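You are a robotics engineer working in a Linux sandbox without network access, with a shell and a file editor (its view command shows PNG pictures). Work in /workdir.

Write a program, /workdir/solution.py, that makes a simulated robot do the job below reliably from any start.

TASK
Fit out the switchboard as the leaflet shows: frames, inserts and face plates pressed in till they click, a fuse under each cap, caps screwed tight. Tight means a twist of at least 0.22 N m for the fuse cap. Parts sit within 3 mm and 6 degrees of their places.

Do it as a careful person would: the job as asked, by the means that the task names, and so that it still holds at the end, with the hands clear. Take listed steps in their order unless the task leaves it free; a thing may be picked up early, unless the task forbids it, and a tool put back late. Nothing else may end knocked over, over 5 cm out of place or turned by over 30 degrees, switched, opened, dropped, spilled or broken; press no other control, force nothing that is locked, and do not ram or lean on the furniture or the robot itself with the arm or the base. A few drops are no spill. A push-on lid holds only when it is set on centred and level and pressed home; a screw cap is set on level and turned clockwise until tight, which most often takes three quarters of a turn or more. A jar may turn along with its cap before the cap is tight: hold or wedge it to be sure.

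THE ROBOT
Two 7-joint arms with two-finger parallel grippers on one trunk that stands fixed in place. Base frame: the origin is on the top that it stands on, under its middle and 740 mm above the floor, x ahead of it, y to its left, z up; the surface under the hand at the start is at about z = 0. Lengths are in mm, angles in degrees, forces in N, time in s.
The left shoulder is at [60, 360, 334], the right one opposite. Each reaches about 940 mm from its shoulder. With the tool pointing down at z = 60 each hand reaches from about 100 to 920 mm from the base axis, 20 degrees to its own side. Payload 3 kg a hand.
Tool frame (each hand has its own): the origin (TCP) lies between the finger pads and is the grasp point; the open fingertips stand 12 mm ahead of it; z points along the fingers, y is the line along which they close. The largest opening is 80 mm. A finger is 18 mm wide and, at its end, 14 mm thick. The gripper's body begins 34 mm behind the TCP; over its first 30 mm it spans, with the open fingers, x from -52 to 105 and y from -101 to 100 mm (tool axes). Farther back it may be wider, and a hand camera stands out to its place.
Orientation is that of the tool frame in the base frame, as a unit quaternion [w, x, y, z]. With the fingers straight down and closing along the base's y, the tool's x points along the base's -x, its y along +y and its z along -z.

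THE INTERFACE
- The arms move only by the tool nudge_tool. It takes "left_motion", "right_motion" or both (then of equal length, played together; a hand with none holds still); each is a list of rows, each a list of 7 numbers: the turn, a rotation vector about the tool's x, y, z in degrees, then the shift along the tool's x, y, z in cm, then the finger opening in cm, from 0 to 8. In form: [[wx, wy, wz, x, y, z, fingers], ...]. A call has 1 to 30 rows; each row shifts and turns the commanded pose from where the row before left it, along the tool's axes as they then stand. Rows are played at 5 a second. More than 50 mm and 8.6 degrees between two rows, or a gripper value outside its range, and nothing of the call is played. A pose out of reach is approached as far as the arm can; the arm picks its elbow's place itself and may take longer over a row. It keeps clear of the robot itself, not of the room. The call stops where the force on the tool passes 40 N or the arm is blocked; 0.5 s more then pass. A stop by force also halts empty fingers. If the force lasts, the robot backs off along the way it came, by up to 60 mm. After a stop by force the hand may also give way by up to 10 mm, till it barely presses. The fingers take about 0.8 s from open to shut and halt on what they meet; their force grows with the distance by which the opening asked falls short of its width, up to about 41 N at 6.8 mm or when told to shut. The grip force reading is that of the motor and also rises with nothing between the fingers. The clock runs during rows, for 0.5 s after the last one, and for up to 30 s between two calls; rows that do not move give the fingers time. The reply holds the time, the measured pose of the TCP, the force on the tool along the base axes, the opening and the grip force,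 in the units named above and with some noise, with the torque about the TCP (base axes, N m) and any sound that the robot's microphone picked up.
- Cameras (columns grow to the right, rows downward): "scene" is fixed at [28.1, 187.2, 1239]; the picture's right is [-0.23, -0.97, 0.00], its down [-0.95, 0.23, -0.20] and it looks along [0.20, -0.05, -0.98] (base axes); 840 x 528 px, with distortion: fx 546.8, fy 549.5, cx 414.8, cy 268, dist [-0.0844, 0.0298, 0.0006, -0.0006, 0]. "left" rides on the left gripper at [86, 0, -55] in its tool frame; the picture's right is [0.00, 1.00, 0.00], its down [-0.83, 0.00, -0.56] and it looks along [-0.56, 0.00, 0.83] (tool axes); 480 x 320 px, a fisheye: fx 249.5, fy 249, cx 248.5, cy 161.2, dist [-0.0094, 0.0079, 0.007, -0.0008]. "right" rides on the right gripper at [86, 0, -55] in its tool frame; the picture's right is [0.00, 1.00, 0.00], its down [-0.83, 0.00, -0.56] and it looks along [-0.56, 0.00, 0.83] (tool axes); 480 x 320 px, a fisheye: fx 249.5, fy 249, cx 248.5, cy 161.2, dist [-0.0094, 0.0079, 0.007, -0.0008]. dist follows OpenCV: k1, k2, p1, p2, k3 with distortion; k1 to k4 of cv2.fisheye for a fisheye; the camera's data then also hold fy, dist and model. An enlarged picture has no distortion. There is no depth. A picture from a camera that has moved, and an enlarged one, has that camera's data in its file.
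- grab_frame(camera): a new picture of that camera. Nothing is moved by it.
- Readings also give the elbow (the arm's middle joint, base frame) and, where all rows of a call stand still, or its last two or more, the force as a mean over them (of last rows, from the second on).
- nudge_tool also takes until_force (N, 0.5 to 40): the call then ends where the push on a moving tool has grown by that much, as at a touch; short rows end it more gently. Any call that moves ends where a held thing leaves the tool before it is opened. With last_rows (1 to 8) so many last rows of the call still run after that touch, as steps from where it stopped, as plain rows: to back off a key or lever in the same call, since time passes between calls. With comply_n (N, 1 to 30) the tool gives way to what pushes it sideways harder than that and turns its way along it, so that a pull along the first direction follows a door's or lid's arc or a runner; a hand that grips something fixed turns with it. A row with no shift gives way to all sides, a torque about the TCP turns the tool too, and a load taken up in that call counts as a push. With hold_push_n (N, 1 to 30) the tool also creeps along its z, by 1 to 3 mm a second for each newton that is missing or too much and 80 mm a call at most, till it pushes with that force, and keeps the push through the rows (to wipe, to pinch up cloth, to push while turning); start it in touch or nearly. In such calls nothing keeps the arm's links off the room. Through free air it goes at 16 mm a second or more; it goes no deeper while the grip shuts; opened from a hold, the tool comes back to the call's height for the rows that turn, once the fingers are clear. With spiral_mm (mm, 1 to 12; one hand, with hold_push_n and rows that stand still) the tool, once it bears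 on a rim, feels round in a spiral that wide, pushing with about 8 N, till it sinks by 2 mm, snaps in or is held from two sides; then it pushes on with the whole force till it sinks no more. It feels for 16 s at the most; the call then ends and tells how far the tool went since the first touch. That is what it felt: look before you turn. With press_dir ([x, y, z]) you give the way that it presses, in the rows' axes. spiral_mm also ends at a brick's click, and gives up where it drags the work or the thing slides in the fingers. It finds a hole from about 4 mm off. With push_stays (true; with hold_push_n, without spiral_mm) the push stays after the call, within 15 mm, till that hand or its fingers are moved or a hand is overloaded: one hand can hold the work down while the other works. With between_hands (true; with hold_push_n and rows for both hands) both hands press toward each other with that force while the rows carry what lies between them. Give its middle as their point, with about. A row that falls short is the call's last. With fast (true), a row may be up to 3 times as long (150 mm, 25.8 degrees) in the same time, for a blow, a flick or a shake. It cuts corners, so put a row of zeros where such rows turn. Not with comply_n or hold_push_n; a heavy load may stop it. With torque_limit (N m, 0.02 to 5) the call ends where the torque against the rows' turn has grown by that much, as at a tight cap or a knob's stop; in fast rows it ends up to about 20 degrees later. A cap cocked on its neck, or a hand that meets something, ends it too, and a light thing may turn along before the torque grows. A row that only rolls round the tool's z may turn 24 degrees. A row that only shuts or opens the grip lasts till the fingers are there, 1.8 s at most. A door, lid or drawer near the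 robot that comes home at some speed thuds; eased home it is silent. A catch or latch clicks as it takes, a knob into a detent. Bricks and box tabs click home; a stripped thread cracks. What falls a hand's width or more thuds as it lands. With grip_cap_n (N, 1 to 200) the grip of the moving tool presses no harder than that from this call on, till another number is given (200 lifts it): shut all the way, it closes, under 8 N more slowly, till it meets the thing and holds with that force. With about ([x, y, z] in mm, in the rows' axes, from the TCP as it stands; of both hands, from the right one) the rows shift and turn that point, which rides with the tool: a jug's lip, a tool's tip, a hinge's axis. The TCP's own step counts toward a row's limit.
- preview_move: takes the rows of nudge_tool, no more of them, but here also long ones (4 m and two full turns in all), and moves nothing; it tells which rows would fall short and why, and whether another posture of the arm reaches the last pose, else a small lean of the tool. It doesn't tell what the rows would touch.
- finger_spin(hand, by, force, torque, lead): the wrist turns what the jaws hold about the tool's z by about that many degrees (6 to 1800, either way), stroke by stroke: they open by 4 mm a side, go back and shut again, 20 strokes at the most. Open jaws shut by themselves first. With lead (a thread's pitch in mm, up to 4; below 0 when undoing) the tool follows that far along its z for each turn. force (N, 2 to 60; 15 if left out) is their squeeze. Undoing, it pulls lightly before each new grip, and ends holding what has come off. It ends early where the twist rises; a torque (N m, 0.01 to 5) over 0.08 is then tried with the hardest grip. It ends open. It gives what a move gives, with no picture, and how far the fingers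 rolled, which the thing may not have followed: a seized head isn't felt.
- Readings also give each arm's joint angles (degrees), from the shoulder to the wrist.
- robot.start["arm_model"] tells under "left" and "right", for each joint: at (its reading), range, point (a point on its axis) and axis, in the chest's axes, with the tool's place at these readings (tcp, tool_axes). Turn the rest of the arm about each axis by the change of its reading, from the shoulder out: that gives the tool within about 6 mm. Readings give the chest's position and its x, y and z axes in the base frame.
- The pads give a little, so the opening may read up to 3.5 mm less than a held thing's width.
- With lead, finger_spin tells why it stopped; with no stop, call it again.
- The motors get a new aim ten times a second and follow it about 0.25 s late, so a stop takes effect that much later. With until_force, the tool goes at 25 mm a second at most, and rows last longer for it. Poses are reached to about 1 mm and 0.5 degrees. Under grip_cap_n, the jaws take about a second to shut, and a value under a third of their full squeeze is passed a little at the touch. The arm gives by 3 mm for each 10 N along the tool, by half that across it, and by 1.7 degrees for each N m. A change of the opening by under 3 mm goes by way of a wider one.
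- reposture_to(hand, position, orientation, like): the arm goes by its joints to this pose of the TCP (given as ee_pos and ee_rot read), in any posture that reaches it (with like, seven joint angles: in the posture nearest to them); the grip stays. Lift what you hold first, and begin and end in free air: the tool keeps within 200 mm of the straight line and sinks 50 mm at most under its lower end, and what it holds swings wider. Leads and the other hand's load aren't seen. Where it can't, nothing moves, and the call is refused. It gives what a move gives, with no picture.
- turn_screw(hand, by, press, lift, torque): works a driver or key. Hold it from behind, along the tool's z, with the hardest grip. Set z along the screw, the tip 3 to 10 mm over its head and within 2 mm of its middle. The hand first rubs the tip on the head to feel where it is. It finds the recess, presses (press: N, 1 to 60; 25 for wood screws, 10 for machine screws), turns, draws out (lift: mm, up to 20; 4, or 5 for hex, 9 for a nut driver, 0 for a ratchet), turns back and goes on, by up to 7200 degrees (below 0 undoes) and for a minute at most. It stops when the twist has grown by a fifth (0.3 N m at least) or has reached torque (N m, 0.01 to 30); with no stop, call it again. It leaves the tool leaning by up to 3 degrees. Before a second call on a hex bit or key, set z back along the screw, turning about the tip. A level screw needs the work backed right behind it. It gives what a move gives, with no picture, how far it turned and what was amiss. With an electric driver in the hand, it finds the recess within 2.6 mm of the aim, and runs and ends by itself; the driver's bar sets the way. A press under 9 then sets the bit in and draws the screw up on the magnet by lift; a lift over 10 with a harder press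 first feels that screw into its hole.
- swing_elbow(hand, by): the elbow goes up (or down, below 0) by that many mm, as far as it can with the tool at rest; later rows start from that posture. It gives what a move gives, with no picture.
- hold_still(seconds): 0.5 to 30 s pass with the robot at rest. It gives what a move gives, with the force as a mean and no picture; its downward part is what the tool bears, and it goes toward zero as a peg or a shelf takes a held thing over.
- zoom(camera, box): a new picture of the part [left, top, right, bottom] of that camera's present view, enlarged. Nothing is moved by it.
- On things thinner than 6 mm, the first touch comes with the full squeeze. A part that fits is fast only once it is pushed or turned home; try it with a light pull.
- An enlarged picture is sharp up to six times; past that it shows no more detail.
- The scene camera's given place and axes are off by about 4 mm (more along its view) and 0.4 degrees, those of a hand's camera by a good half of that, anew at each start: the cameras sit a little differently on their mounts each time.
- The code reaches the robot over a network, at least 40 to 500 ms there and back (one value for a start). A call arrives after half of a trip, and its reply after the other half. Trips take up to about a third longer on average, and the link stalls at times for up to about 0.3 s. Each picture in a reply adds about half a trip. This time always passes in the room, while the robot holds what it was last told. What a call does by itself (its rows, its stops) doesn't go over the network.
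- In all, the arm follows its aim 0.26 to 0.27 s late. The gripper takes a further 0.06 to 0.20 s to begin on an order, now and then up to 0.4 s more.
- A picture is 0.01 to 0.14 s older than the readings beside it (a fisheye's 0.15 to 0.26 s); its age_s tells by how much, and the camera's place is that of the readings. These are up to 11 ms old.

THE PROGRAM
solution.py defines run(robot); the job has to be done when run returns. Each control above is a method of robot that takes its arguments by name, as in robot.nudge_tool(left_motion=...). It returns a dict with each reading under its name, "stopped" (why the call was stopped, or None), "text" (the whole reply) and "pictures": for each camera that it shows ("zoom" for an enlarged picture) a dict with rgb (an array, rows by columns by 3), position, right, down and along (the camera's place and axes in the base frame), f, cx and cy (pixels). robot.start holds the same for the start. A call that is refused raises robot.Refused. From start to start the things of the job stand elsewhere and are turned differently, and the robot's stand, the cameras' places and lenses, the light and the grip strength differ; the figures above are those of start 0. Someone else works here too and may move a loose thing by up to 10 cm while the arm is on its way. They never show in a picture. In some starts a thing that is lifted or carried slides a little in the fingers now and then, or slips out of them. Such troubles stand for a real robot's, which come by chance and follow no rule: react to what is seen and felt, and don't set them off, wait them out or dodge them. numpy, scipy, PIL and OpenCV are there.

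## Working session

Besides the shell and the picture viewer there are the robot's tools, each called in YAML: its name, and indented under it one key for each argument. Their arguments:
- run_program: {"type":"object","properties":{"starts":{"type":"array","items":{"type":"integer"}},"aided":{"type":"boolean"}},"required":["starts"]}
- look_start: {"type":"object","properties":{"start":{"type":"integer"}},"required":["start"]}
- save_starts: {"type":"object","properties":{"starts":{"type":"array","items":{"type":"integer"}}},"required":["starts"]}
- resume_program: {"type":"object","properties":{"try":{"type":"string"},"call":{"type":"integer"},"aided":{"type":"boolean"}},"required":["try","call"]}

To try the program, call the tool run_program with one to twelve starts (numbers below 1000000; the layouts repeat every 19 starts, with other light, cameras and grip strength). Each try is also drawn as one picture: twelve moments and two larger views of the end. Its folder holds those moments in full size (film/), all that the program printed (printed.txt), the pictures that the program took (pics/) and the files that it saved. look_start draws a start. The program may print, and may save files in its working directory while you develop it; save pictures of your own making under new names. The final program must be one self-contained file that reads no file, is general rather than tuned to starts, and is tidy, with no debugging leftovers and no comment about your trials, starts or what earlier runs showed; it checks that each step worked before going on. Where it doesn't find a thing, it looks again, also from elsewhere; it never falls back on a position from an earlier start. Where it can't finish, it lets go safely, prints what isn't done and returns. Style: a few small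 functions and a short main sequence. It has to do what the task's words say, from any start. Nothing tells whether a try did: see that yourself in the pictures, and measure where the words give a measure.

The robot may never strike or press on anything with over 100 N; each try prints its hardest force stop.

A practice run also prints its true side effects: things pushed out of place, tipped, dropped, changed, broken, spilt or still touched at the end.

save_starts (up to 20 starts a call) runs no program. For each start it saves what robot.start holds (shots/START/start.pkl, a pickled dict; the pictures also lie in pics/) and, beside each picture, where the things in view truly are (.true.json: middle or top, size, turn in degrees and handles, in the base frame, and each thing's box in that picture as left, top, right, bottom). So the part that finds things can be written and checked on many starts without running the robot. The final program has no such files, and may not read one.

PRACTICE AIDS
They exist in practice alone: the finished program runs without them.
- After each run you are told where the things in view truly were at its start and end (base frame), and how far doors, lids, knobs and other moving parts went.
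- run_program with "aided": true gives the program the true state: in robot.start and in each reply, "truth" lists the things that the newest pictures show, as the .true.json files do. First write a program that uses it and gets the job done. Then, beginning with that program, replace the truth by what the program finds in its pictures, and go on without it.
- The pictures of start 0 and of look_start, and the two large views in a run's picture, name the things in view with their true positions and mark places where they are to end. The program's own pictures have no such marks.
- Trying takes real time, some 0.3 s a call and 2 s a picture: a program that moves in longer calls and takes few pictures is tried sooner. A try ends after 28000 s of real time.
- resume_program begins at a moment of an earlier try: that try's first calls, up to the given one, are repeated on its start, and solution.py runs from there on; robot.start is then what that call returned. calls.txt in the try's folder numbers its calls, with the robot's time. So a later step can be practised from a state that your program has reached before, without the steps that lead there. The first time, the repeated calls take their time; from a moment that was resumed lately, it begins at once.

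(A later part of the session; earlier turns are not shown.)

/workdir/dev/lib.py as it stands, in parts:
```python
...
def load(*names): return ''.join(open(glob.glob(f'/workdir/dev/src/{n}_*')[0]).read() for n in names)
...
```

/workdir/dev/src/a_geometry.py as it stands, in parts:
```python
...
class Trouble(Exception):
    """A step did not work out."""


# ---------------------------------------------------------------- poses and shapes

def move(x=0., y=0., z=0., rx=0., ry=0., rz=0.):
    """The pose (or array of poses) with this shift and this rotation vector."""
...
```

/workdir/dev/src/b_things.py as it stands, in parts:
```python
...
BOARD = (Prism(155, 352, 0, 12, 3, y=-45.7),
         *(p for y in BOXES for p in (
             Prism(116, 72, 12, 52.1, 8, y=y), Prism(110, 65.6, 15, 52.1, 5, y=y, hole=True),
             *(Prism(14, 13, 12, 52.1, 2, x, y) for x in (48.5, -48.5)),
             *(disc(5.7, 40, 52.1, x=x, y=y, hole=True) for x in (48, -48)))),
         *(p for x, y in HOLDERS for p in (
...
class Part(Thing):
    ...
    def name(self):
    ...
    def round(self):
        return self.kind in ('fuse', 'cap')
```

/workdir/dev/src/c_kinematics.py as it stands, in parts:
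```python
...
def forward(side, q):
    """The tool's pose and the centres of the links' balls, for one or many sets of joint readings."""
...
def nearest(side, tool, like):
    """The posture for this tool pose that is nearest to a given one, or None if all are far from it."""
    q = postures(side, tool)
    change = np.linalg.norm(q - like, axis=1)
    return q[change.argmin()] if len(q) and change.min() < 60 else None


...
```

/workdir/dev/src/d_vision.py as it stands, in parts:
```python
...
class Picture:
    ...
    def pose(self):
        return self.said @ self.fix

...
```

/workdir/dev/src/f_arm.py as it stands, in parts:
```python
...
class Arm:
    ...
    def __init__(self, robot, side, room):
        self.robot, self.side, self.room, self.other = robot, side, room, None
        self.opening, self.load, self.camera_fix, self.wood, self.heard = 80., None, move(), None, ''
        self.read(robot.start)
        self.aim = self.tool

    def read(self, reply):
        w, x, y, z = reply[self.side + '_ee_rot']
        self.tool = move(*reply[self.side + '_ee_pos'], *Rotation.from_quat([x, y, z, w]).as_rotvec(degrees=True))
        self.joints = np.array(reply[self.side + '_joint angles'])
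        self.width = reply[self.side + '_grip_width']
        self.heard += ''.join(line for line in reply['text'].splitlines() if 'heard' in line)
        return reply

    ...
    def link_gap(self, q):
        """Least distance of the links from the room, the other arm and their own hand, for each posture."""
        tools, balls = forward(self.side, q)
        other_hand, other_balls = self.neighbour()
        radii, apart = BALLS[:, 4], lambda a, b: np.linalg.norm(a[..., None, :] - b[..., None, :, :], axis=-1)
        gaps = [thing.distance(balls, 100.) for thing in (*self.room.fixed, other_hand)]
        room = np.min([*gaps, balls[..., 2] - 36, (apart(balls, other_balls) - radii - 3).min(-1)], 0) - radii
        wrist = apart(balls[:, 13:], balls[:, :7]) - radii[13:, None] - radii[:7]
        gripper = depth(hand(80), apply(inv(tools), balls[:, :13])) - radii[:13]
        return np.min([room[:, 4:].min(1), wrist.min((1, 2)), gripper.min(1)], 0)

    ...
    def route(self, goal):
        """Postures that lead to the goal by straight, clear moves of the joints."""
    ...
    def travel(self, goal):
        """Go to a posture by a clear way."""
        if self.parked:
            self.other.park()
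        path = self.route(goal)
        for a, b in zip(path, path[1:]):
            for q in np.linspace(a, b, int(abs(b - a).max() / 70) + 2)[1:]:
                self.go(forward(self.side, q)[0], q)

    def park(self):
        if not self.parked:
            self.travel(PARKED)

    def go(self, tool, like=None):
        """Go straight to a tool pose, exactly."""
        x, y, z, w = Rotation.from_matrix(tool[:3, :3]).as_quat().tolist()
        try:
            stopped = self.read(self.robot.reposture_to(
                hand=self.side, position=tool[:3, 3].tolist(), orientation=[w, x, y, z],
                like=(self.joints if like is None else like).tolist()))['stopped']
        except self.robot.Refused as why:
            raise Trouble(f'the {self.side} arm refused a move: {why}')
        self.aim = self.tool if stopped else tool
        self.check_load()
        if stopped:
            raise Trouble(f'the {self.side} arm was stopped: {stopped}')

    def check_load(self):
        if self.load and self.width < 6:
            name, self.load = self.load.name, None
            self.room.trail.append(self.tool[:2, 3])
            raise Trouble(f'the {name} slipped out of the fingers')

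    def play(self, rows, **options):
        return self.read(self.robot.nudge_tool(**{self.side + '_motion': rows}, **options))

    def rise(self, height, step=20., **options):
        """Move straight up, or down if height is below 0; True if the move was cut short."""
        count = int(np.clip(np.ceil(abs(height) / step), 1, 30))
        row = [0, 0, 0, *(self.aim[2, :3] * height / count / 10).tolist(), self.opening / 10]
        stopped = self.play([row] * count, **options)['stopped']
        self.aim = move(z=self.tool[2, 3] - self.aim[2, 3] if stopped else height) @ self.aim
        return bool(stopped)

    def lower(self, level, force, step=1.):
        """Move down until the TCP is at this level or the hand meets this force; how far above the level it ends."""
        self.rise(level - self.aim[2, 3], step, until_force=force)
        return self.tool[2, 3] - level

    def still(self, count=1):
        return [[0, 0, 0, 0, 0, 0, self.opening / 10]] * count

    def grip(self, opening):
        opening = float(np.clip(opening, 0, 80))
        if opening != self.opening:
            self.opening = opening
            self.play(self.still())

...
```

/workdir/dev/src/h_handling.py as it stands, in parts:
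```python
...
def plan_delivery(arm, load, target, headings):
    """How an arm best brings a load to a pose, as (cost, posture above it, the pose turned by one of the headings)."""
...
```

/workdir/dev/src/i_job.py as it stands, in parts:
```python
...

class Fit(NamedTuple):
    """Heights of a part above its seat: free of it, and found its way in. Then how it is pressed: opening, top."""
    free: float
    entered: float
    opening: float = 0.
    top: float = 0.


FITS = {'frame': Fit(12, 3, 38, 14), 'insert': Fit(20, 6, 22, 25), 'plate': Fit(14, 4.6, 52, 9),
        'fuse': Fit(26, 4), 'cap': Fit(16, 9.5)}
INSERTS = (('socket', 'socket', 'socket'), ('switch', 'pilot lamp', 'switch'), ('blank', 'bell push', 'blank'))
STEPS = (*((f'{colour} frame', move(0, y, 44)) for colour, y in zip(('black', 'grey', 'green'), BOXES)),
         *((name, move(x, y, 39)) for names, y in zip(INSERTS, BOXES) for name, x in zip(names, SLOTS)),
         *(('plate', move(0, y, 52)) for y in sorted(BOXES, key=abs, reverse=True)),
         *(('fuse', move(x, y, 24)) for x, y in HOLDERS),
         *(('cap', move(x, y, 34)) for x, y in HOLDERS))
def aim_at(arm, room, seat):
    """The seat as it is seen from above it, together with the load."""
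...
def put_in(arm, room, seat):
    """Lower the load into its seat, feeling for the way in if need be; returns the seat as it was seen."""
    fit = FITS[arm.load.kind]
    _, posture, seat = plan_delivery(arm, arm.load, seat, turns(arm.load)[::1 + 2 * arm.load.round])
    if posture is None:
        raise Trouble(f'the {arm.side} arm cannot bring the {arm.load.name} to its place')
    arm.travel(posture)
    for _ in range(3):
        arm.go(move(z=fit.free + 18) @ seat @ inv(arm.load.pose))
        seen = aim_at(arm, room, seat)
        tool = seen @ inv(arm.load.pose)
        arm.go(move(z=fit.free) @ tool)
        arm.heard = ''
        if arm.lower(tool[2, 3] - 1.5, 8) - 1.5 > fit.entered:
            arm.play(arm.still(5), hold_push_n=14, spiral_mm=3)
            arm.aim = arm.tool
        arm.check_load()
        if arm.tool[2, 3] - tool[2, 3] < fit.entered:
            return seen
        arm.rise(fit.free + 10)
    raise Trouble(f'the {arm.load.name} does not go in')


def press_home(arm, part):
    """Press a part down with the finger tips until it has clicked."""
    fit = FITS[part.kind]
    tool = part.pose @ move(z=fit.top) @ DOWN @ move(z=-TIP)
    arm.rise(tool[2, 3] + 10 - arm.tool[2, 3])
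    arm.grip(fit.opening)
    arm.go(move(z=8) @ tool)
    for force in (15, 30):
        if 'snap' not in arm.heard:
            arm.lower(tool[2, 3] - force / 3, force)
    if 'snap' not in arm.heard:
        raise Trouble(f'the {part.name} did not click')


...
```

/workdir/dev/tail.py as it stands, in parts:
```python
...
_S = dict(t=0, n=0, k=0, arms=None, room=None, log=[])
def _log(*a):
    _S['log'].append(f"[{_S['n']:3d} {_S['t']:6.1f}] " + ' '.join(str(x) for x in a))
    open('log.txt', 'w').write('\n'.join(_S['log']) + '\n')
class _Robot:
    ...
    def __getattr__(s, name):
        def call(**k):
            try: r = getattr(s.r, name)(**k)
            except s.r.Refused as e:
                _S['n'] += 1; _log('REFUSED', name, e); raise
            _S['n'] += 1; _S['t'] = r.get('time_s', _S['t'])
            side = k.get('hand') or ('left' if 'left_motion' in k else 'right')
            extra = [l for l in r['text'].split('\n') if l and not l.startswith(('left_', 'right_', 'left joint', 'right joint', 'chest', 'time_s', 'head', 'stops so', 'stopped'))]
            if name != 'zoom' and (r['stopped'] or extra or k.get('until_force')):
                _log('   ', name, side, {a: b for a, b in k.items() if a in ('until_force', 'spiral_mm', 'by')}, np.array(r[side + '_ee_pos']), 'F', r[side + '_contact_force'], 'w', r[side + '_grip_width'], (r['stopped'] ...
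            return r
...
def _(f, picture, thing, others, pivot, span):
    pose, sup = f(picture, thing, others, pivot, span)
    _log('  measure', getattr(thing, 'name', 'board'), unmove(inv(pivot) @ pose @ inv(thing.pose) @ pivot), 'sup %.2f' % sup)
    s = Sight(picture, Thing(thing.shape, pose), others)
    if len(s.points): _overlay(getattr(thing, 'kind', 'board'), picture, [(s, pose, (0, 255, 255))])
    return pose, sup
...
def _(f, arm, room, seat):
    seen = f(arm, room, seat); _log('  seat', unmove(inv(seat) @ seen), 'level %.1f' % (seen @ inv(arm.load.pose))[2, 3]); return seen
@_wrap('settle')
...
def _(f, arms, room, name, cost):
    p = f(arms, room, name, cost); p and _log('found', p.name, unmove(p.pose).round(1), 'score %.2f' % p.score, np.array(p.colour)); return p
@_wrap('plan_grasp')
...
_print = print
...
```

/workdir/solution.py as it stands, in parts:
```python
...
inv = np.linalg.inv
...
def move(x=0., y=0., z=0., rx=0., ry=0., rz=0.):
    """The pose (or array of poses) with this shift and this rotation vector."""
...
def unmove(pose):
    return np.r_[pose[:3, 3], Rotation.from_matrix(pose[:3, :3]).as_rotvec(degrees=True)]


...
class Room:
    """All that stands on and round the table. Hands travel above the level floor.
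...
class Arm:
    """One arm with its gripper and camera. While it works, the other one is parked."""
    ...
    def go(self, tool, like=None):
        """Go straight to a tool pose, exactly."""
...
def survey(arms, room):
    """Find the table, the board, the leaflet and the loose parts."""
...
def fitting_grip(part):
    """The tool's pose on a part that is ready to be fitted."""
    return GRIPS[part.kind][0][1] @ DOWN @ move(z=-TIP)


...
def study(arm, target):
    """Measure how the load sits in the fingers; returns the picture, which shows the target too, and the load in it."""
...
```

View /tmp/m.png

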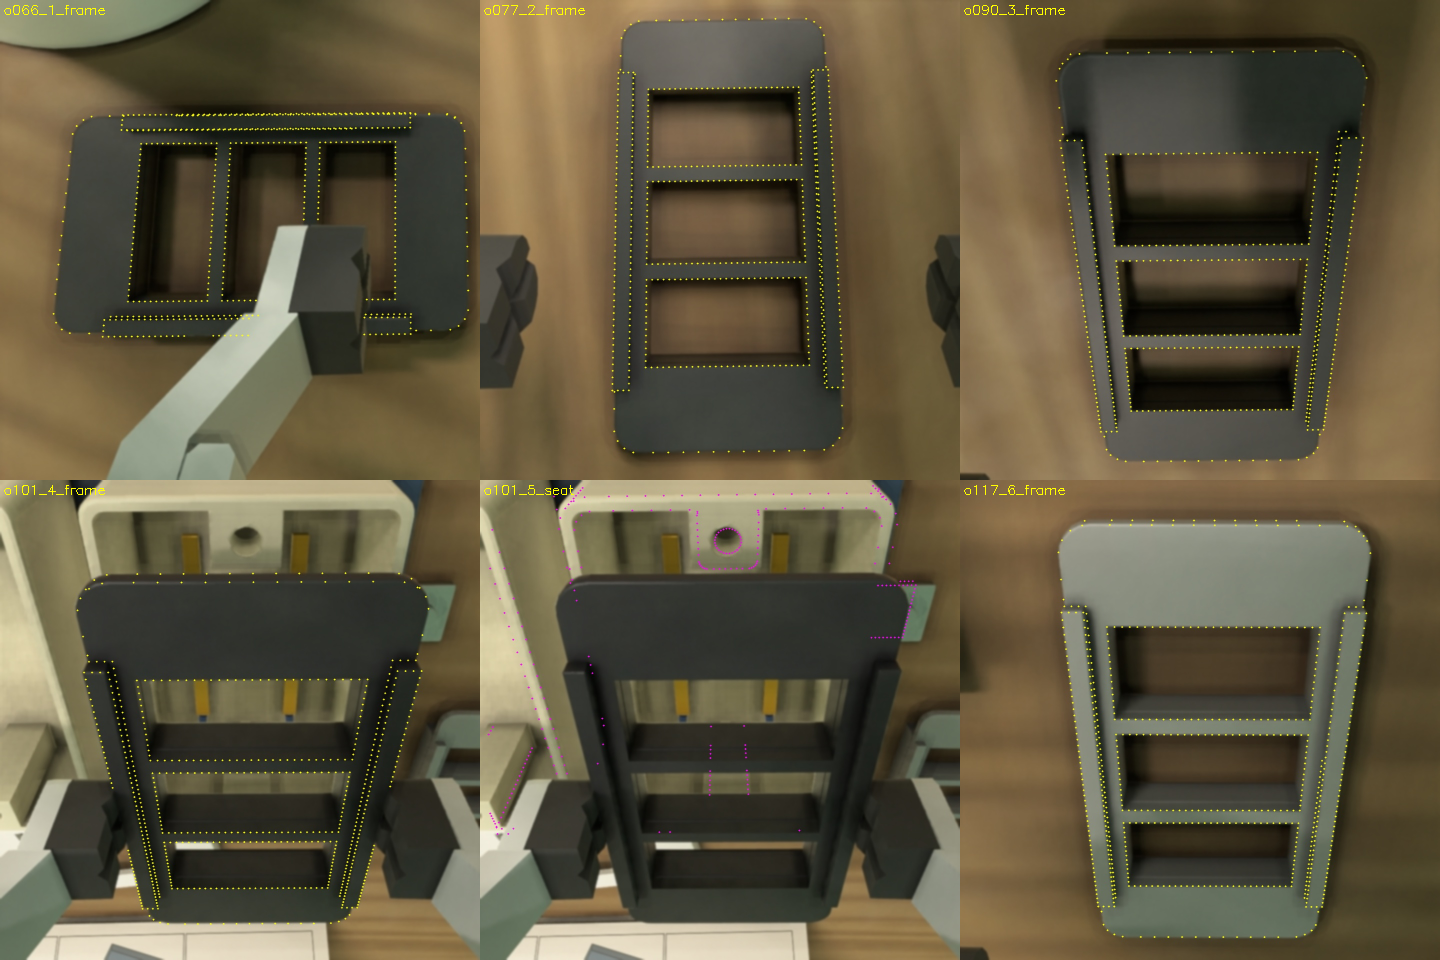

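```bash
cd /workdir; cat > dev/exp <<'E'
#!/bin/bash
cd /workdir; cat dev/src/[a-i]_*.py dev/tail.py dev/exphead.py $1 > solution.py; python -c "import solution" && wc -l solution.py
E
chmod +x dev/exp; cat > dev/exphead.py <<'E'

def setup(robot):
    robot = _Robot(robot); room = Room()
    left, right = arms = Arm(robot, 'left', room), Arm(robot, 'right', room)
    left.other, right.other = right, left
    survey(arms, room); _S['skip'] = 0
    return robot, room, arms
E
cat > /tmp/e1.py <<'E'
def run(robot):
    robot, room, arms = setup(robot); arm = arms[0]; arm.opening = 0.
    part = [p for p in room.loose if p.name == 'grey frame'][0]; room.loose.remove(part)
    arm.load = replace(part, pose=inv(fitting_grip(part)))
    home = arm.tool
    try:
        for k in range(12):
            study(arm, arm.tool @ arm.load.pose); _print(k, unmove(arm.load.pose), arm.width)
            arm.go(move(0, 150 * (k % 2 == 0), 30) @ home @ move(rz=40 * (k % 2 == 0)))
    except Trouble as e: _print(k, e, arm.tool[:3, 3])
E
dev/exp /tmp/e1.py; dev/res 019 01
```

```text
1280 solution.py
110 196.2
```

resume_program:
  try: "019_start40"
  call: 122

```text
start 40: the program ran to its end; ended at 222 s after 1 calls; force stops 1, the hardest at 40 N; side effects: none; picture: runs/020_start40/film.png
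truly, at the start (base frame, mm): cartridge fuse middle [399.0, -197.0, 18.0], turned -97.0 degrees; cartridge fuse middle [292.0, -184.0, 18.0], turned 59.0 degrees; socket insert middle [341.0, -291.0, 13.0], turned 100.0 degrees; socket insert middle [188.0, -189.0, 13.0], turned 86.0 degrees; socket insert middle [445.0, -290.0, 13.0], turned 45.0 degrees; face plate middle [481.0, 151.0, 5.0], turned 10.0 degrees; grey mounting frame middle [437.0, 334.0, 7.0], turned -92.0 degrees; switch insert middle [423.0, -431.0, 13.0], turned 175.0 degrees; pilot lamp middle [210.0, 46.0, 13.0], turned 33.0 degrees; switch insert middle [481.0, -384.0, 13.0], turned -172.0 degrees; face plate middle [486.0, 463.0, 5.0], turned -118.0 degrees; green mounting frame middle [131.0, 70.0, 7.0], turned -173.0 degrees; blank insert middle [501.0, 15.0, 13.0], turned -135.0 degrees; bell push middle [212.0, -21.0, 13.0], turned 107.0 degrees; blank insert middle [124.0, -167.0, 13.0], turned 98.0 degrees; face plate middle [410.0, 606.0, 5.0], turned -81.0 degrees
truly, at the end (base frame, mm): cartridge fuse middle [399.0, -197.0, 18.0], turned -97.0 degrees; cartridge fuse middle [292.0, -184.0, 18.0], turned 59.0 degrees; black mounting frame middle [372.0, 410.0, 7.0], turned -65.0 degrees; socket insert middle [341.0, -291.0, 13.0], turned 100.0 degrees; socket insert middle [188.0, -189.0, 13.0], turned 86.0 degrees; socket insert middle [445.0, -290.0, 13.0], turned 45.0 degrees; face plate middle [481.0, 151.0, 5.0], turned 10.0 degrees; grey mounting frame middle [510.0, 357.0, 7.0], turned -95.0 degrees; switch insert middle [423.0, -431.0, 13.0], turned 175.0 degrees; pilot lamp middle [210.0, 46.0, 13.0], turned 33.0 degrees; switch insert middle [481.0, -384.0,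 13.0], turned -172.0 degrees; face plate middle [486.0, 463.0, 5.0], turned -118.0 degrees; green mounting frame middle [131.0, 70.0, 7.0], turned -173.0 degrees; blank insert middle [501.0, 15.0, 13.0], turned -135.0 degrees; bell push middle [212.0, -21.0, 13.0], turned 107.0 degrees; blank insert middle [124.0, -167.0, 13.0], turned 98.0 degrees
0 it is not clear how the grey frame sits in the fingers [437.1 334.3  75.7]
```

```bash
cd /workdir; python - <<'E'
p='dev/src/f_arm.py'; s=open(p).read()
s=s.replace("""        self.width = reply[self.side + '_grip_width']
""","""        self.width, self.force = reply[self.side + '_grip_width'], reply[self.side + '_contact_force']
""")
open(p,'w').write(s)
p='dev/src/i_job.py'; s=open(p).read()
a=s.index('class Fit'); b=s.index('INSERTS =')
s=s[:a]+'''class Fit(NamedTuple):
    """Heights of a part above its seat: when it misses the way in, and when it is let go. Then how it is pressed."""
    stuck: float
    entered: float
    opening: float = 0.
    top: float = 0.


FITS = {'frame': Fit(6.3, 2, 38, 14), 'insert': Fit(15, 4, 22, 25), 'plate': Fit(5.7, 3.7, 52, 9),
        'fuse': Fit(22, 1), 'cap': Fit(11.5, 7)}
'''+s[b:]
a=s.index('    for _ in range(3):\n        arm.go(move(z=fit.free'); b=s.index('def press_home')
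s=s[:a]+'''    for _ in range(3):
        arm.go(move(z=fit.stuck + 20) @ seat @ inv(arm.load.pose))
        seen = aim_at(arm, room, seat)
        tool, arm.heard = seen @ inv(arm.load.pose), ''
        arm.go(move(z=fit.stuck + 2.5) @ tool)
        arm.go(move(z=fit.stuck - 2) @ tool)
        if arm.force[2] > 3:
            arm.play(arm.still(5), hold_push_n=8, spiral_mm=3)
            arm.aim = arm.tool
        else:
            arm.lower(tool[2, 3] + fit.entered - 1, 6)
        arm.check_load()
        if arm.tool[2, 3] - tool[2, 3] < fit.entered + 1.2:
            return seen
        arm.rise(fit.stuck + 10)
    raise Trouble(f'the {arm.load.name} does not go in')


'''+s[b:]
open(p,'w').write(s)
p='dev/tail.py'; s=open(p).read()
s=s.replace("""if name != 'zoom' and (r['stopped'] or extra or k.get('until_force')):
                _log('   ', name, side, {a: b for a, b in k.items() if a in ('until_force', 'spiral_mm', 'by')}, np.array(r[side + '_ee_pos']), 'F', r[side + '_contact_force'], 'w', r[side + '_grip_width'], (r['stopped'] or '')[:70], [e[:150] for e in extra])""",
"""if name != 'zoom' and (r['stopped'] or extra or k.get('until_force') or _S.get('ref') is not None and r[side + '_ee_pos'][2] < _S['ref'][2] + 26):
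                _log('   ', name[:6], side[0], *(f'{a[:6]}={b}' for a, b in k.items() if a in ('until_force', 'spiral_mm', 'by')), *(['rel', (r[side + '_ee_pos'] - _S['ref']).round(1)] if _S.get('ref') is not None else [r[side + '_ee_pos']]), 'F', r[side + '_contact_force'], 'w', r[side + '_grip_width'], (r['stopped'] or '').replace('the force on the tool', 'F').replace('stopped in row', 'row').replace(f' ({side} hand)', '')[:60], *[e[:150] for e in extra])""")
s=s.replace("""    seen = f(arm, room, seat); _log('  seat', unmove(inv(seat) @ seen), 'level %.1f' % (seen @ inv(arm.load.pose))[2, 3]); return seen""",
"""    seen = f(arm, room, seat); _S['ref'] = (seen @ inv(arm.load.pose))[:3, 3]; _log('  seat', unmove(inv(seat) @ seen), 'level %.1f' % _S['ref'][2]); return seen""")
s=s.replace("""    p = f(arms, room, name, cost); p and""","""    _S['ref'] = None; p = f(arms, room, name, cost); p and""")
open(p,'w').write(s)
E
dev/build
```

```text
1265 solution.py
```

run_program:
  starts: [2]

```text
start 2: the program ran to its end; ended at 223 s after 117 calls; force stops 0; side effects: none; picture: runs/021_start2/film.png
truly, at the start (base frame, mm): cartridge fuse middle [399.0, -197.0, 18.0], turned -97.0 degrees; cartridge fuse middle [292.0, -184.0, 18.0], turned 59.0 degrees; socket insert middle [341.0, -291.0, 13.0], turned 100.0 degrees; socket insert middle [188.0, -189.0, 13.0], turned 86.0 degrees; socket insert middle [445.0, -290.0, 13.0], turned 45.0 degrees; face plate middle [481.0, 151.0, 5.0], turned 10.0 degrees; grey mounting frame middle [437.0, 334.0, 7.0], turned -92.0 degrees; switch insert middle [423.0, -431.0, 13.0], turned 175.0 degrees; pilot lamp middle [210.0, 46.0, 13.0], turned 33.0 degrees; switch insert middle [481.0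, -384.0, 13.0], turned -172.0 degrees; face plate middle [486.0, 463.0, 5.0], turned -118.0 degrees; green mounting frame middle [131.0, 70.0, 7.0], turned -173.0 degrees; blank insert middle [501.0, 15.0, 13.0], turned -135.0 degrees; bell push middle [212.0, -21.0, 13.0], turned 107.0 degrees; blank insert middle [124.0, -167.0, 13.0], turned 98.0 degrees; face plate middle [410.0, 606.0, 5.0], turned -81.0 degrees
truly, at the end (base frame, mm): cartridge fuse middle [399.0, -197.0, 18.0], turned -97.0 degrees; cartridge fuse middle [292.0, -184.0, 18.0], turned 59.0 degrees; black mounting frame middle [600.0, 613.0, 7.0], turned 0.0 degrees; socket insert middle [341.0, -291.0, 13.0], turned 100.0 degrees; socket insert middle [188.0, -189.0, 13.0], turned 86.0 degrees; socket insert middle [445.0, -290.0, 13.0], turned 45.0 degrees; face plate middle [481.0, 151.0, 5.0], turned 10.0 degrees; grey mounting frame middle [437.0, 334.0, 7.0], turned -92.0 degrees; switch insert middle [423.0, -431.0, 13.0], turned 175.0 degrees; pilot lamp middle [210.0, 46.0, 13.0], turned 33.0 degrees; switch insert middle [481.0, -384.0, 13.0], turned -172.0 degrees; face plate middle [486.0, 463.0, 5.0], turned -118.0 degrees; green mounting frame middle [131.0, 70.0, 7.0], turned -173.0 degrees; blank insert middle [501.0, 15.0, 13.0], turned -135.0 degrees; bell push middle [212.0, -21.0, 13.0], turned 107.0 degrees; blank insert middle [124.0, -167.0, 13.0], turned 98.0 degrees
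[85 166] the black frame is not where it was seen; trying again
[101 190] the left arm refused a move: it found no way there; nothing moved; trying again
[102 190] the left arm refused a move: it found no way there; nothing moved; trying again
[103 190] the left arm refused a move: it found no way there; nothing moved; trying again
[104 190] the left arm refused a move: it found no way there; nothing moved; trying again
[105 190] the left arm refused a move: it found no way there; nothing moved; trying again
[106 190] the left arm refused a move: it found no way there; nothing moved; trying again
[107 190] the left arm refused a move: it found no way there; nothing moved; trying again
[108 190] the left arm refused a move: it found no way there; nothing moved; trying again
[108 190] Stopped: the black frame could not be fitted. Not fitted: black frame, grey frame, green frame, socket, socket, socket, switch, pilot lamp, switch, blank, bell push, blank, plate, plate, plate, fuse, fuse, cap, cap.
fitted 0 calls 117 sim 222.8 real 188 cpu 63
```

```bash
cd /workdir; cat runs/021_start2/log.txt | cut -c1-250 | tail -n +20
```

```text
[ 58  106.6]   measure board [-2.55 -1.99  0.78  0.06 -0.09  0.17] sup 0.76
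[ 58  106.6] calibrated left [-3.16  0.81  1.99 -0.13 -0.09  0.13] [340.04 143.1    0.    -0.     0.     0.08]
[ 58  106.6] survey [('black frame', [152.0, 464.0], 0.6), ('plate', [410.0, 606.0], 0.84), ('plate', [484.0, 464.0], 0.78), ('grey frame', [436.0, 335.0], 0.7), ('fuse', [291.0, -184.0], 0.42), ('switch', [424.0, -431.0], 0.7), ('switch', [482.0, -3
[ 58  106.6] STEP black frame [339.9 229.1  44. ]
[ 63  127.2]   look 152 464 [156. 465. 348.]
[ 63  127.2] found black frame [152.  464.    0.    0.    0.  109.1] score 0.58 [-0.33 -0.1  -0.51  0.69]
[ 63  127.2]   grasp left cost 30 w 19 25 STAGE z [-0.67 -0.23 -0.71] hover 55 [-47.   2.   1. 168. -23.  53.  -5.]
[ 66  133.6]   measure black frame [-0.12 -0.37 -0.    0.    0.    0.48] sup 0.74
[ 68  138.2]     nudge_ l until_=5 [145.7, 508.4, 18.6] F [0.4, 0.1, 0.5] w 25.3 
[ 73  144.1]   measure black frame [-3.09  0.32  5.79  0.19 -6.34 -0.92] sup 0.70
[ 75  148.3]     nudge_ l until_=4 [291.7, 418.7, 27.7] F [0.2, 0.1, -0.6] w 18.1 
[ 76  150.7]     nudge_ l until_=3 [291.9, 419.1, 21.9] F [-0.7, 0.3, -0.8] w 18.2 row 9: F changed by as much as was asked; the commanded pose
[ 78  153.2]   set down [280.  375.   -0.6  -0.3   0.   90. ]
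[ 80  155.7]   look 280 375 [278. 373. 347.]
[ 80  155.7] found black frame [281.  376.    0.    0.    0.   89.1] score 0.66 [-0.33 -0.08 -0.54  0.42]
[ 80  155.7]   grasp right cost 10 w 56 68 ready z [-0.  0. -1.] hover 55 [ 54.  65.  33.  62. -34.  62.  -2.]
[ 85  166.2]   measure black frame [ 3.9   5.36  0.    0.   -0.   -1.11] sup 0.16
[ 85  166.2] PRINT the black frame is not where it was seen; trying again
[ 89  173.5]   look 281 376 [283. 374. 348.]
[ 91  176.6]   look 309 452 [307. 450. 347.]
[ 91  176.6] found black frame [313.  452.    0.    0.    0.   95.5] score 0.57 [-0.35 -0.06 -0.49  0.02]
[ 91  176.6]   grasp left cost 19 w 56 68 ready z [-0. -0. -1.] hover 27.5 [ 13.   7. -16. 172.  58.   2.  34.]
[ 95  182.7]   measure black frame [-3.45 -0.26 -0.   -0.   -0.   -0.01] sup 0.77
[ 97  186.3]     nudge_ l until_=5 [309.7, 451.7, 21.8] F [-0.3, 0.0, -0.2] w 67.7 
[101  189.9] REFUSED reposture_to it found no way there; nothing moved
[101  189.9] PRINT the left arm refused a move: it found no way there; nothing moved; trying again
[102  189.9] REFUSED reposture_to it found no way there; nothing moved
[102  189.9] PRINT the left arm refused a move: it found no way there; nothing moved; trying again
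[103  189.9] REFUSED reposture_to it found no way there; nothing moved
[103  189.9] PRINT the left arm refused a move: it found no way there; nothing moved; trying again
[104  189.9] REFUSED reposture_to it found no way there; nothing moved
[104  189.9] PRINT the left arm refused a move: it found no way there; nothing moved; trying again
[105  189.9] REFUSED reposture_to it found no way there; nothing moved
[105  189.9] PRINT the left arm refused a move: it found no way there; nothing moved; trying again
[106  189.9] REFUSED reposture_to it found no way there; nothing moved
[106  189.9] PRINT the left arm refused a move: it found no way there; nothing moved; trying again
[107  189.9] REFUSED reposture_to it found no way there; nothing moved
[107  189.9] PRINT the left arm refused a move: it found no way there; nothing moved; trying again
[108  189.9] REFUSED reposture_to it found no way there; nothing moved
[108  189.9] PRINT the left arm refused a move: it found no way there; nothing moved; trying again
[108  189.9] PRINT Stopped: the black frame could not be fitted. Not fitted: black frame, grey frame, green frame, socket, socket, socket, switch, pilot lamp, switch, blank, bell push, blank, plate, plate, plate, fuse, fuse, cap, cap.
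[111  212.5]   measure black frame [-0.64 -0.24  0.07 -0.11 -0.07 -0.02] sup 0.75
[113  216.2]     nudge_ l until_=4 [600.1, 614.9, 26.4] F [0.9, -0.1, -0.4] w 55.3 
[114  218.2]     nudge_ l until_=3 [600.5, 615.1, 21.0] F [0.6, -0.3, 1.4] w 55.3 row 7: F changed by as much as was asked; the commanded pose
[116  220.4]   set down [600.7 615.7  -0.1   0.    0.2  89.9]
```

View /workdir/runs/021_start2/film.png

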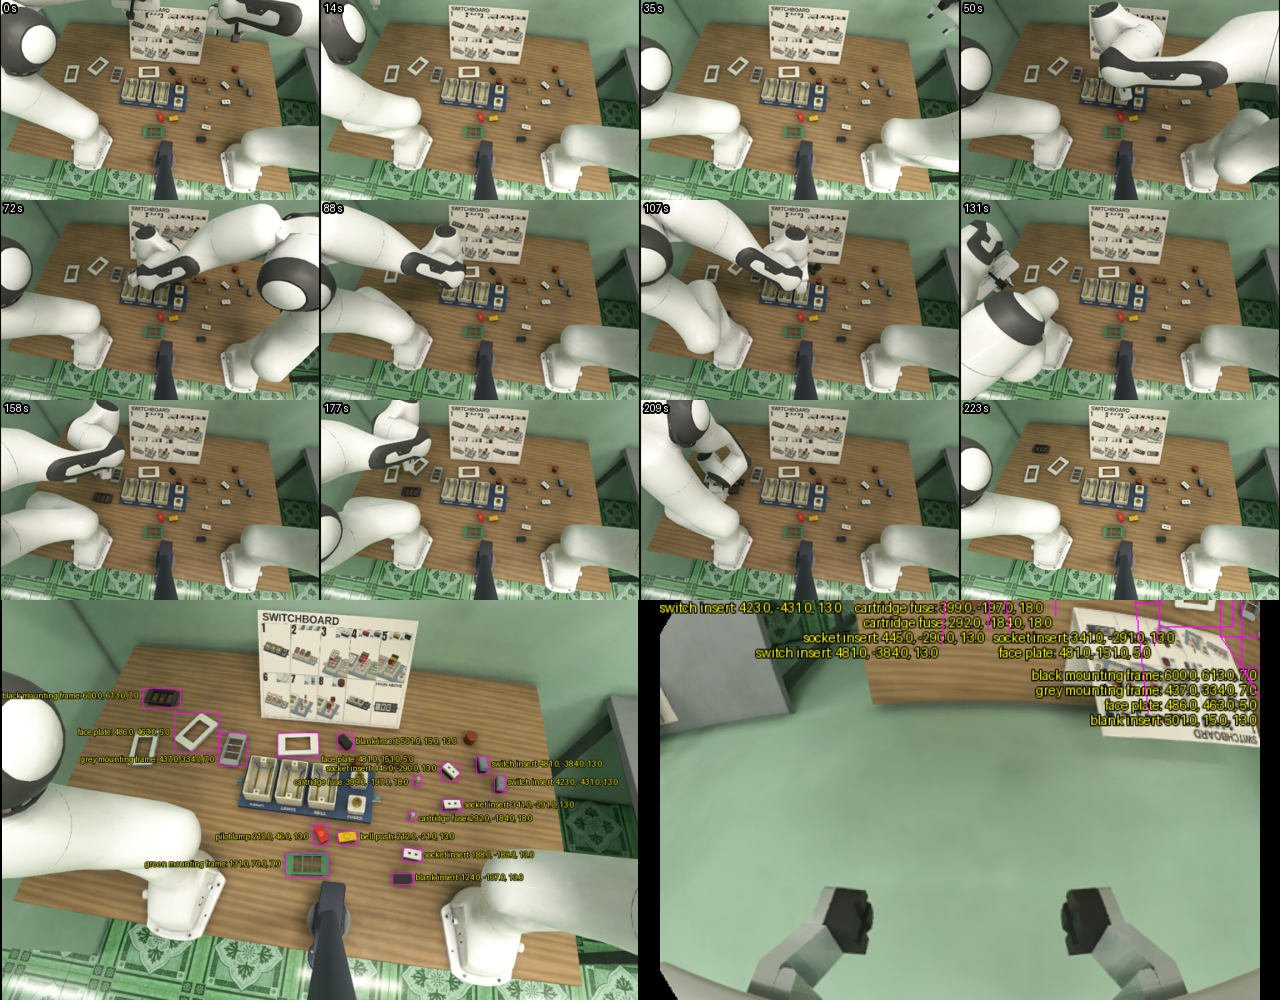

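```bash
cd /workdir; dev/res 021 00; cat > /tmp/e1.py <<'E'
def run(robot):
    robot, room, arms = setup(robot); arm = arms[0]
    part = [p for p in room.loose if p.name == 'black frame'][0]; room.loose.remove(part)
    part = replace(part, pose=move(309.7, 451.7, 0, rz=95.5))
    for h in (0, 180):
        tool = move(z=27.5) @ part.pose @ move(rz=h) @ fitting_grip(part)
        q = nearest('left', tool, np.array([13, 7, -16, 172, 58, 2, 34.]))
        if q is not None: break
    _print(q, arm.link_gap(q[None]))
    arm.travel(q); _print(arm.joints)
    arm.load = replace(part, pose=inv(fitting_grip(part)))
    _, posture, seat = plan_delivery(arm, arm.load, room.board.pose @ STEPS[0][1], (0, 180))
    path = arm.route(posture); _print(path.round()); arm.load = None
    a, b = path[:2]
    n = int(abs(b - a).max() / 70) + 1
    for t in np.r_[1 / n, np.linspace(0, 1, 11)[1:]]:
        q = a + (b - a) * t
        try: arm.go(forward('left', q)[0], q); _print('ok', t, q.round(), arm.joints.round(), arm.tool[:3, 3].round(), arm.link_gap(q[None]))
        except Trouble as e: _print(t, q.round(), e, forward('left', q)[0][:3, 3].round(), arm.link_gap(q[None]))
E
dev/exp /tmp/e1.py
```

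```text
58 106.6
1291 solution.py
```

resume_program:
  try: "021_start2"
  call: 58

```text
start 2: the program ran to its end; ended at 128 s after 15 calls; force stops 0; side effects: none; picture: runs/022_start2/film.png
truly, at the start (base frame, mm): cartridge fuse middle [399.0, -197.0, 18.0], turned -97.0 degrees; cartridge fuse middle [292.0, -184.0, 18.0], turned 59.0 degrees; socket insert middle [341.0, -291.0, 13.0], turned 100.0 degrees; socket insert middle [188.0, -189.0, 13.0], turned 86.0 degrees; socket insert middle [445.0, -290.0, 13.0], turned 45.0 degrees; face plate middle [481.0, 151.0, 5.0], turned 10.0 degrees; grey mounting frame middle [437.0, 334.0, 7.0], turned -92.0 degrees; switch insert middle [423.0, -431.0, 13.0], turned 175.0 degrees; pilot lamp middle [210.0, 46.0, 13.0], turned 33.0 degrees; switch insert middle [481.0, -384.0, 13.0], turned -172.0 degrees; face plate middle [486.0, 463.0, 5.0], turned -118.0 degrees; green mounting frame middle [131.0, 70.0, 7.0], turned -173.0 degrees; blank insert middle [501.0, 15.0, 13.0], turned -135.0 degrees; bell push middle [212.0, -21.0, 13.0], turned 107.0 degrees; blank insert middle [124.0, -167.0, 13.0], turned 98.0 degrees; face plate middle [410.0, 606.0, 5.0], turned -81.0 degrees
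truly, at the end (base frame, mm): cartridge fuse middle [399.0, -197.0, 18.0], turned -97.0 degrees; cartridge fuse middle [292.0, -184.0, 18.0], turned 59.0 degrees; socket insert middle [341.0, -291.0, 13.0], turned 100.0 degrees; socket insert middle [188.0, -189.0, 13.0], turned 86.0 degrees; socket insert middle [445.0, -290.0, 13.0], turned 45.0 degrees; face plate middle [481.0, 151.0, 5.0], turned 10.0 degrees; grey mounting frame middle [437.0, 334.0, 7.0], turned -92.0 degrees; switch insert middle [423.0, -431.0, 13.0], turned 175.0 degrees; pilot lamp middle [210.0, 46.0, 13.0], turned 33.0 degrees; switch insert middle [481.0, -384.0, 13.0], turned -172.0 degrees; face plate middle [486.0, 463.0, 5.0], turned -118.0 degrees; green mounting frame middle [131.0, 70.0, 7.0], turned -173.0 degrees; blank insert middle [501.0, 15.0, 13.0], turned -135.0 degrees; bell push middle [212.0, -21.0, 13.0], turned 107.0 degrees; blank insert middle [124.0, -167.0, 13.0], turned 98.0 degrees; face plate middle [410.0, 606.0, 5.0], turned -81.0 degrees
[ 13.02   7.21 -16.02 171.93  60.14   2.29  32.5 ] [21.93]
[ 16.5   7.6 -18.7 171.4  63.8   2.5  30. ]
[[ 16.   8. -19. 171.  64.   2.  30.]
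 [ -1. -14.  32. 172.  20.  21.  12.]]
ok 1.0 [ -1. -14.  32. 172.  20.  21.  12.] [  1. -13.  30. 172.  19.  21.  13.] [340. 229. 120.] [34.]
ok 0.1 [ 15.   5. -14. 171.  59.   4.  28.] [ 15.   6. -14. 171.  59.   4.  28.] [326. 423.  52.] [27.55]
ok 0.2 [ 13.   3.  -9. 171.  55.   6.  26.] [ 16.   4. -12. 171.  55.   6.  26.] [338. 394.  59.] [34.]
ok 0.30000000000000004 [ 11.   1.  -4. 172.  51.   8.  24.] [ 18.   1. -10. 172.  51.   8.  25.] [347. 366.  67.] [34.]
ok 0.4 [ 10.  -1.   2. 172.  46.  10.  23.] [ 20.  -1.  -8. 172.  47.  10.  22.] [353. 340.  75.] [34.]
ok 0.5 [  8.  -3.   7. 172.  42.  12.  21.] [  7.  -3.   8. 172.  43.  12.  21.] [356. 315.  85.] [34.]
ok 0.6000000000000001 [  6.  -5.  12. 172.  38.  14.  19.] [  8.  -5.  10. 172.  36.  13.  20.] [356. 293.  93.] [34.]
ok 0.7000000000000001 [  5.  -7.  17. 172.  33.  15.  17.] [  4.  -7.  17. 172.  34.  15.  17.] [355. 273. 101.] [34.]
ok 0.8 [  3.  -9.  22. 172.  29.  17.  15.] [  5. -10.  19. 172.  28.  17.  16.] [352. 255. 109.] [34.]
ok 0.9 [  1. -12.  27. 172.  25.  19.  13.] [  2. -12.  26. 172.  24.  19.  14.] [346. 240. 115.] [34.]
ok 1.0 [ -1. -14.  32. 172.  20.  21.  12.] [  2. -13.  28. 172.  18.  21.  13.] [340. 230. 120.] [34.]
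```

```bash
cd /workdir; python - <<'E'
p='dev/src/a_geometry.py'; s=open(p).read()
s=s.replace('''    """A step did not work out."""
''','''    """A step did not work out."""


class Refusal(Trouble):
    """The robot found no way to a pose."""
''')
open(p,'w').write(s)
p='dev/src/f_arm.py'; s=open(p).read()
s=s.replace('''        for a, b in zip(path, path[1:]):
            for q in np.linspace(a, b, int(abs(b - a).max() / 70) + 2)[1:]:
                self.go(forward(self.side, q)[0], q)
''','''        for a, b in zip(path, path[1:]):
            self.swing(a, b)

    def swing(self, a, b):
        """Move the joints straight from one posture to another, in halves if the leg is long or refused."""
        span = abs(b - a).max()
        try:
            if span < 80:
                return self.go(forward(self.side, b)[0], b)
        except Refusal:
            if span < 12:
                self.barred.append(b)
                raise
        self.swing(a, (a + b) / 2)
        self.swing((a + b) / 2, b)
''')
s=s.replace("raise Trouble(f'the {self.side} arm refused","raise Refusal(f'the {self.side} arm refused")
s=s.replace("""        self.read(robot.start)
""","""        self.barred = []
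        self.read(robot.start)
""")
s=s.replace("""        return np.min([room[:, 4:].min(1), wrist.min((1, 2)), gripper.min(1)], 0)""",
"""        barred = [abs(q - posture).max(1) - 4 for posture in self.barred]
        return np.min([room[:, 4:].min(1), wrist.min((1, 2)), gripper.min(1), *barred], 0)""")
open(p,'w').write(s)
p='dev/tail.py'; s=open(p).read()
s=s.replace("_log('REFUSED', name, e); raise","_log('REFUSED', name, e, [a.joints for a in _S['arms'] if a.side == k.get('hand')], np.array(k.get('like', [])), np.array(k.get('position', []))); raise")
s=s.replace("    _log('  measure',","    if thing.shape is not BOARD: _log('  measure',")
open(p,'w').write(s)
E
dev/build
```

```text
1283 solution.py
```

resume_program:
  try: "021_start2"
  call: 58

```text
start 2: the program ran to its end; ended at 332 s after 125 calls; force stops 0; side effects: none; picture: runs/023_start2/film.png
truly, at the start (base frame, mm): cartridge fuse middle [399.0, -197.0, 18.0], turned -97.0 degrees; cartridge fuse middle [292.0, -184.0, 18.0], turned 59.0 degrees; socket insert middle [341.0, -291.0, 13.0], turned 100.0 degrees; socket insert middle [188.0, -189.0, 13.0], turned 86.0 degrees; socket insert middle [445.0, -290.0, 13.0], turned 45.0 degrees; face plate middle [481.0, 151.0, 5.0], turned 10.0 degrees; grey mounting frame middle [437.0, 334.0, 7.0], turned -92.0 degrees; switch insert middle [423.0, -431.0, 13.0], turned 175.0 degrees; pilot lamp middle [210.0, 46.0, 13.0], turned 33.0 degrees; switch insert middle [481.0, -384.0, 13.0], turned -172.0 degrees; face plate middle [486.0, 463.0, 5.0], turned -118.0 degrees; green mounting frame middle [131.0, 70.0, 7.0], turned -173.0 degrees; blank insert middle [501.0, 15.0, 13.0], turned -135.0 degrees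; bell push middle [212.0, -21.0, 13.0], turned 107.0 degrees; blank insert middle [124.0, -167.0, 13.0], turned 98.0 degrees; face plate middle [410.0, 606.0, 5.0], turned -81.0 degrees
truly, at the end (base frame, mm): cartridge fuse middle [399.0, -197.0, 18.0], turned -97.0 degrees; cartridge fuse middle [292.0, -184.0, 18.0], turned 59.0 degrees; black mounting frame middle [340.0, 228.0, 52.0], turned -90.0 degrees; socket insert middle [341.0, -291.0, 13.0], turned 100.0 degrees; socket insert middle [188.0, -189.0, 13.0], turned 86.0 degrees; socket insert middle [445.0, -290.0, 13.0], turned 45.0 degrees; face plate middle [481.0, 151.0, 5.0], turned 10.0 degrees; grey mounting frame middle [437.0, 334.0, 7.0], turned -92.0 degrees; switch insert middle [423.0, -431.0, 13.0], turned 175.0 degrees; pilot lamp middle [210.0, 46.0, 13.0], turned 33.0 degrees; switch insert middle [481.0, -384.0, 13.0], turned -172.0 degrees; face plate middle [486.0, 463.0, 5.0], turned -118.0 degrees; green mounting frame middle [131.0, 70.0, 7.0], turned -173.0 degrees; blank insert middle [501.0, 15.0, 13.0], turned -135.0 degrees; bell push middle [212.0, -21.0, 13.0], turned 107.0 degrees; blank insert middle [124.0, -167.0, 13.0], turned 98.0 degrees
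[85 153] the black frame is not where it was seen; trying again
[111 188] the left arm refused a move: it found no way there; nothing moved; trying again
[182 328] no black frame is to be seen
[182 328] Stopped: the black frame could not be fitted. Not fitted: black frame, grey frame, green frame, socket, socket, socket, switch, pilot lamp, switch, blank, bell push, blank, plate, plate, plate, fuse, fuse, cap, cap.
fitted 0 calls 183 sim 331.7 real 200 cpu 52
```

```bash
cd /workdir; cat runs/023_start2/log.txt | cut -c1-250 | tail -n +11 | head -32
```

```text
[ 78  139.4]   set down [279.8 375.4  -0.3   0.   -0.2  89.8]
[ 80  141.8]   look 280 375 [278. 374. 348.]
[ 80  141.8] found black frame [278.8 373.3   0.    0.    0.   89.1] score 0.67 [-0.34 -0.08 -0.53  0.5 ]
[ 80  141.8]   grasp right cost 10 w 56 68 ready z [-0.  0. -1.] hover 55 [ 52.  65.  36.  64. -38.  62.  -0.]
[ 85  153.0]   measure black frame [ 6.38  7.12  0.    0.   -0.   -1.84] sup 0.18
[ 85  153.0] PRINT the black frame is not where it was seen; trying again
[ 89  161.8]   look 279 373 [281. 371. 348.]
[ 91  164.8]   look 307 450 [305. 449. 347.]
[ 91  164.8] found black frame [309.8 450.3   0.    0.    0.   86.4] score 0.52 [-0.35 -0.06 -0.49 -0.01]
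[ 91  164.8]   grasp left cost 20 w 56 68 ready z [-0.  0. -1.] hover 27.5 [ 13.   7. -16. 172.  60.   2.  24.]
[ 94  169.9]   measure black frame [-3.59 -0.73 -0.   -0.   -0.   -0.16] sup 0.75
[ 96  173.3]     nudge_ l until_=5 [305.7, 450.2, 21.8] F [0.1, 0.6, -1.1] w 68.1 
[100  176.8] REFUSED reposture_to it found no way there; nothing moved [array([  9.7,   7.1, -12.1, 172.2,  62.7,   1.7,  21.3])] [ -0.53 -13.73  31.86 171.89  20.43  21.05  11.5 ] [339.92 229.1  120.  ]
[104  180.9]   measure black frame [ 0.7   0.62  0.06 -0.23  0.06 -0.08] sup 0.72
[104  180.9]   seat [ 0.17 -0.03  0.34  0.04  0.05 -0.04] level 65.4
[105  182.7]     repost l rel [ 0.3 -0.3  8.4] F [-0.4, -0.2, 0.5] w 55.2 
[106  183.6]     repost l rel [ 0.3 -0.2  4.5] F [0.6, 0.3, -0.3] w 55.2 
[107  185.0]     nudge_ l until_=6 rel [-0.1 -0.3  0.8] F [-0.3, 0.0, 1.6] w 55.2 
[108  186.0]     nudge_ l rel [-0.1 -0.3  0.8] F [-0.3, 0.2, 0.2] w 63.4 
[109  186.8]     nudge_ l rel [ 0.9 -0.2 15.8] F [0.2, -0.1, -0.3] w 63.4 
[110  187.8]     nudge_ l rel [ 0.8 -0.2 16. ] F [-0.1, -0.6, 0.4] w 38.2 
[111  187.8] REFUSED reposture_to it found no way there; nothing moved [array([ -9.7,  -1.8,  37. , 171.4,   7.6,   9.8,  19.8])] [ -9.7  -1.8  37.  171.4   7.6   9.8  19.8] [340.11 229.06  78.64]
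[111  187.8] PRINT the left arm refused a move: it found no way there; nothing moved; trying again
[114  191.6]   look 220 441 [222. 439. 418.]
[117  196.6]   look 440 441 [437. 442. 417.]
[120  201.9]   look 220 212 [219. 210. 417.]
[122  205.0]   look 440 212 [438. 211. 417.]
[124  209.8]   look 220 670 [221. 668. 417.]
[126  213.4]   look 440 670 [437. 669. 417.]
[129  221.2]   look 0 441 [  2. 445. 418.]
[134  231.0]   look 0 212 [ -2. 210. 418.]
[137  236.6]   look 660 441 [659. 439. 418.]
```

```bash
cd /workdir; cat > /tmp/e1.py <<'E'
def run(robot):
    robot, room, arms = setup(robot); arm = arms[0]; arm.opening = 38.
    _print(arm.joints, arm.tool[:3, 3])
    def t(tag, tool, like=None):
        a = arm.joints
        try: arm.go(tool, like); _print(tag, 'ok', a, arm.joints, arm.tool[:3, 3])
        except Trouble as e: _print(tag, a, e)
    home = arm.tool
    t('same', home)
    t('down', move(-.7, .3, -2.6) @ home)
    t('down', move(-.7, .3, -2.6) @ home)
    t('up', move(z=20) @ home)
    t('down', move(-.7, .3, -2.6) @ home)
    for k in range(3):
        arm.rise(-2); arm.rise(15); arm.grip(38 + 10 * (k % 2 == 0))
        t('down', move(-.7, .3, -2.6) @ home)
    for x in (-5, -10, -15, -20):
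        tool = move(x, 0, 30) @ home
        t(x, tool)
    t('far', move(-200, 0, 30) @ home)
    t('far', move(900, 0, 30) @ home)
    t('table', move(100, 250, -100) @ home) if 0 else 0
E
dev/exp /tmp/e1.py
```

```text
1312 solution.py
```

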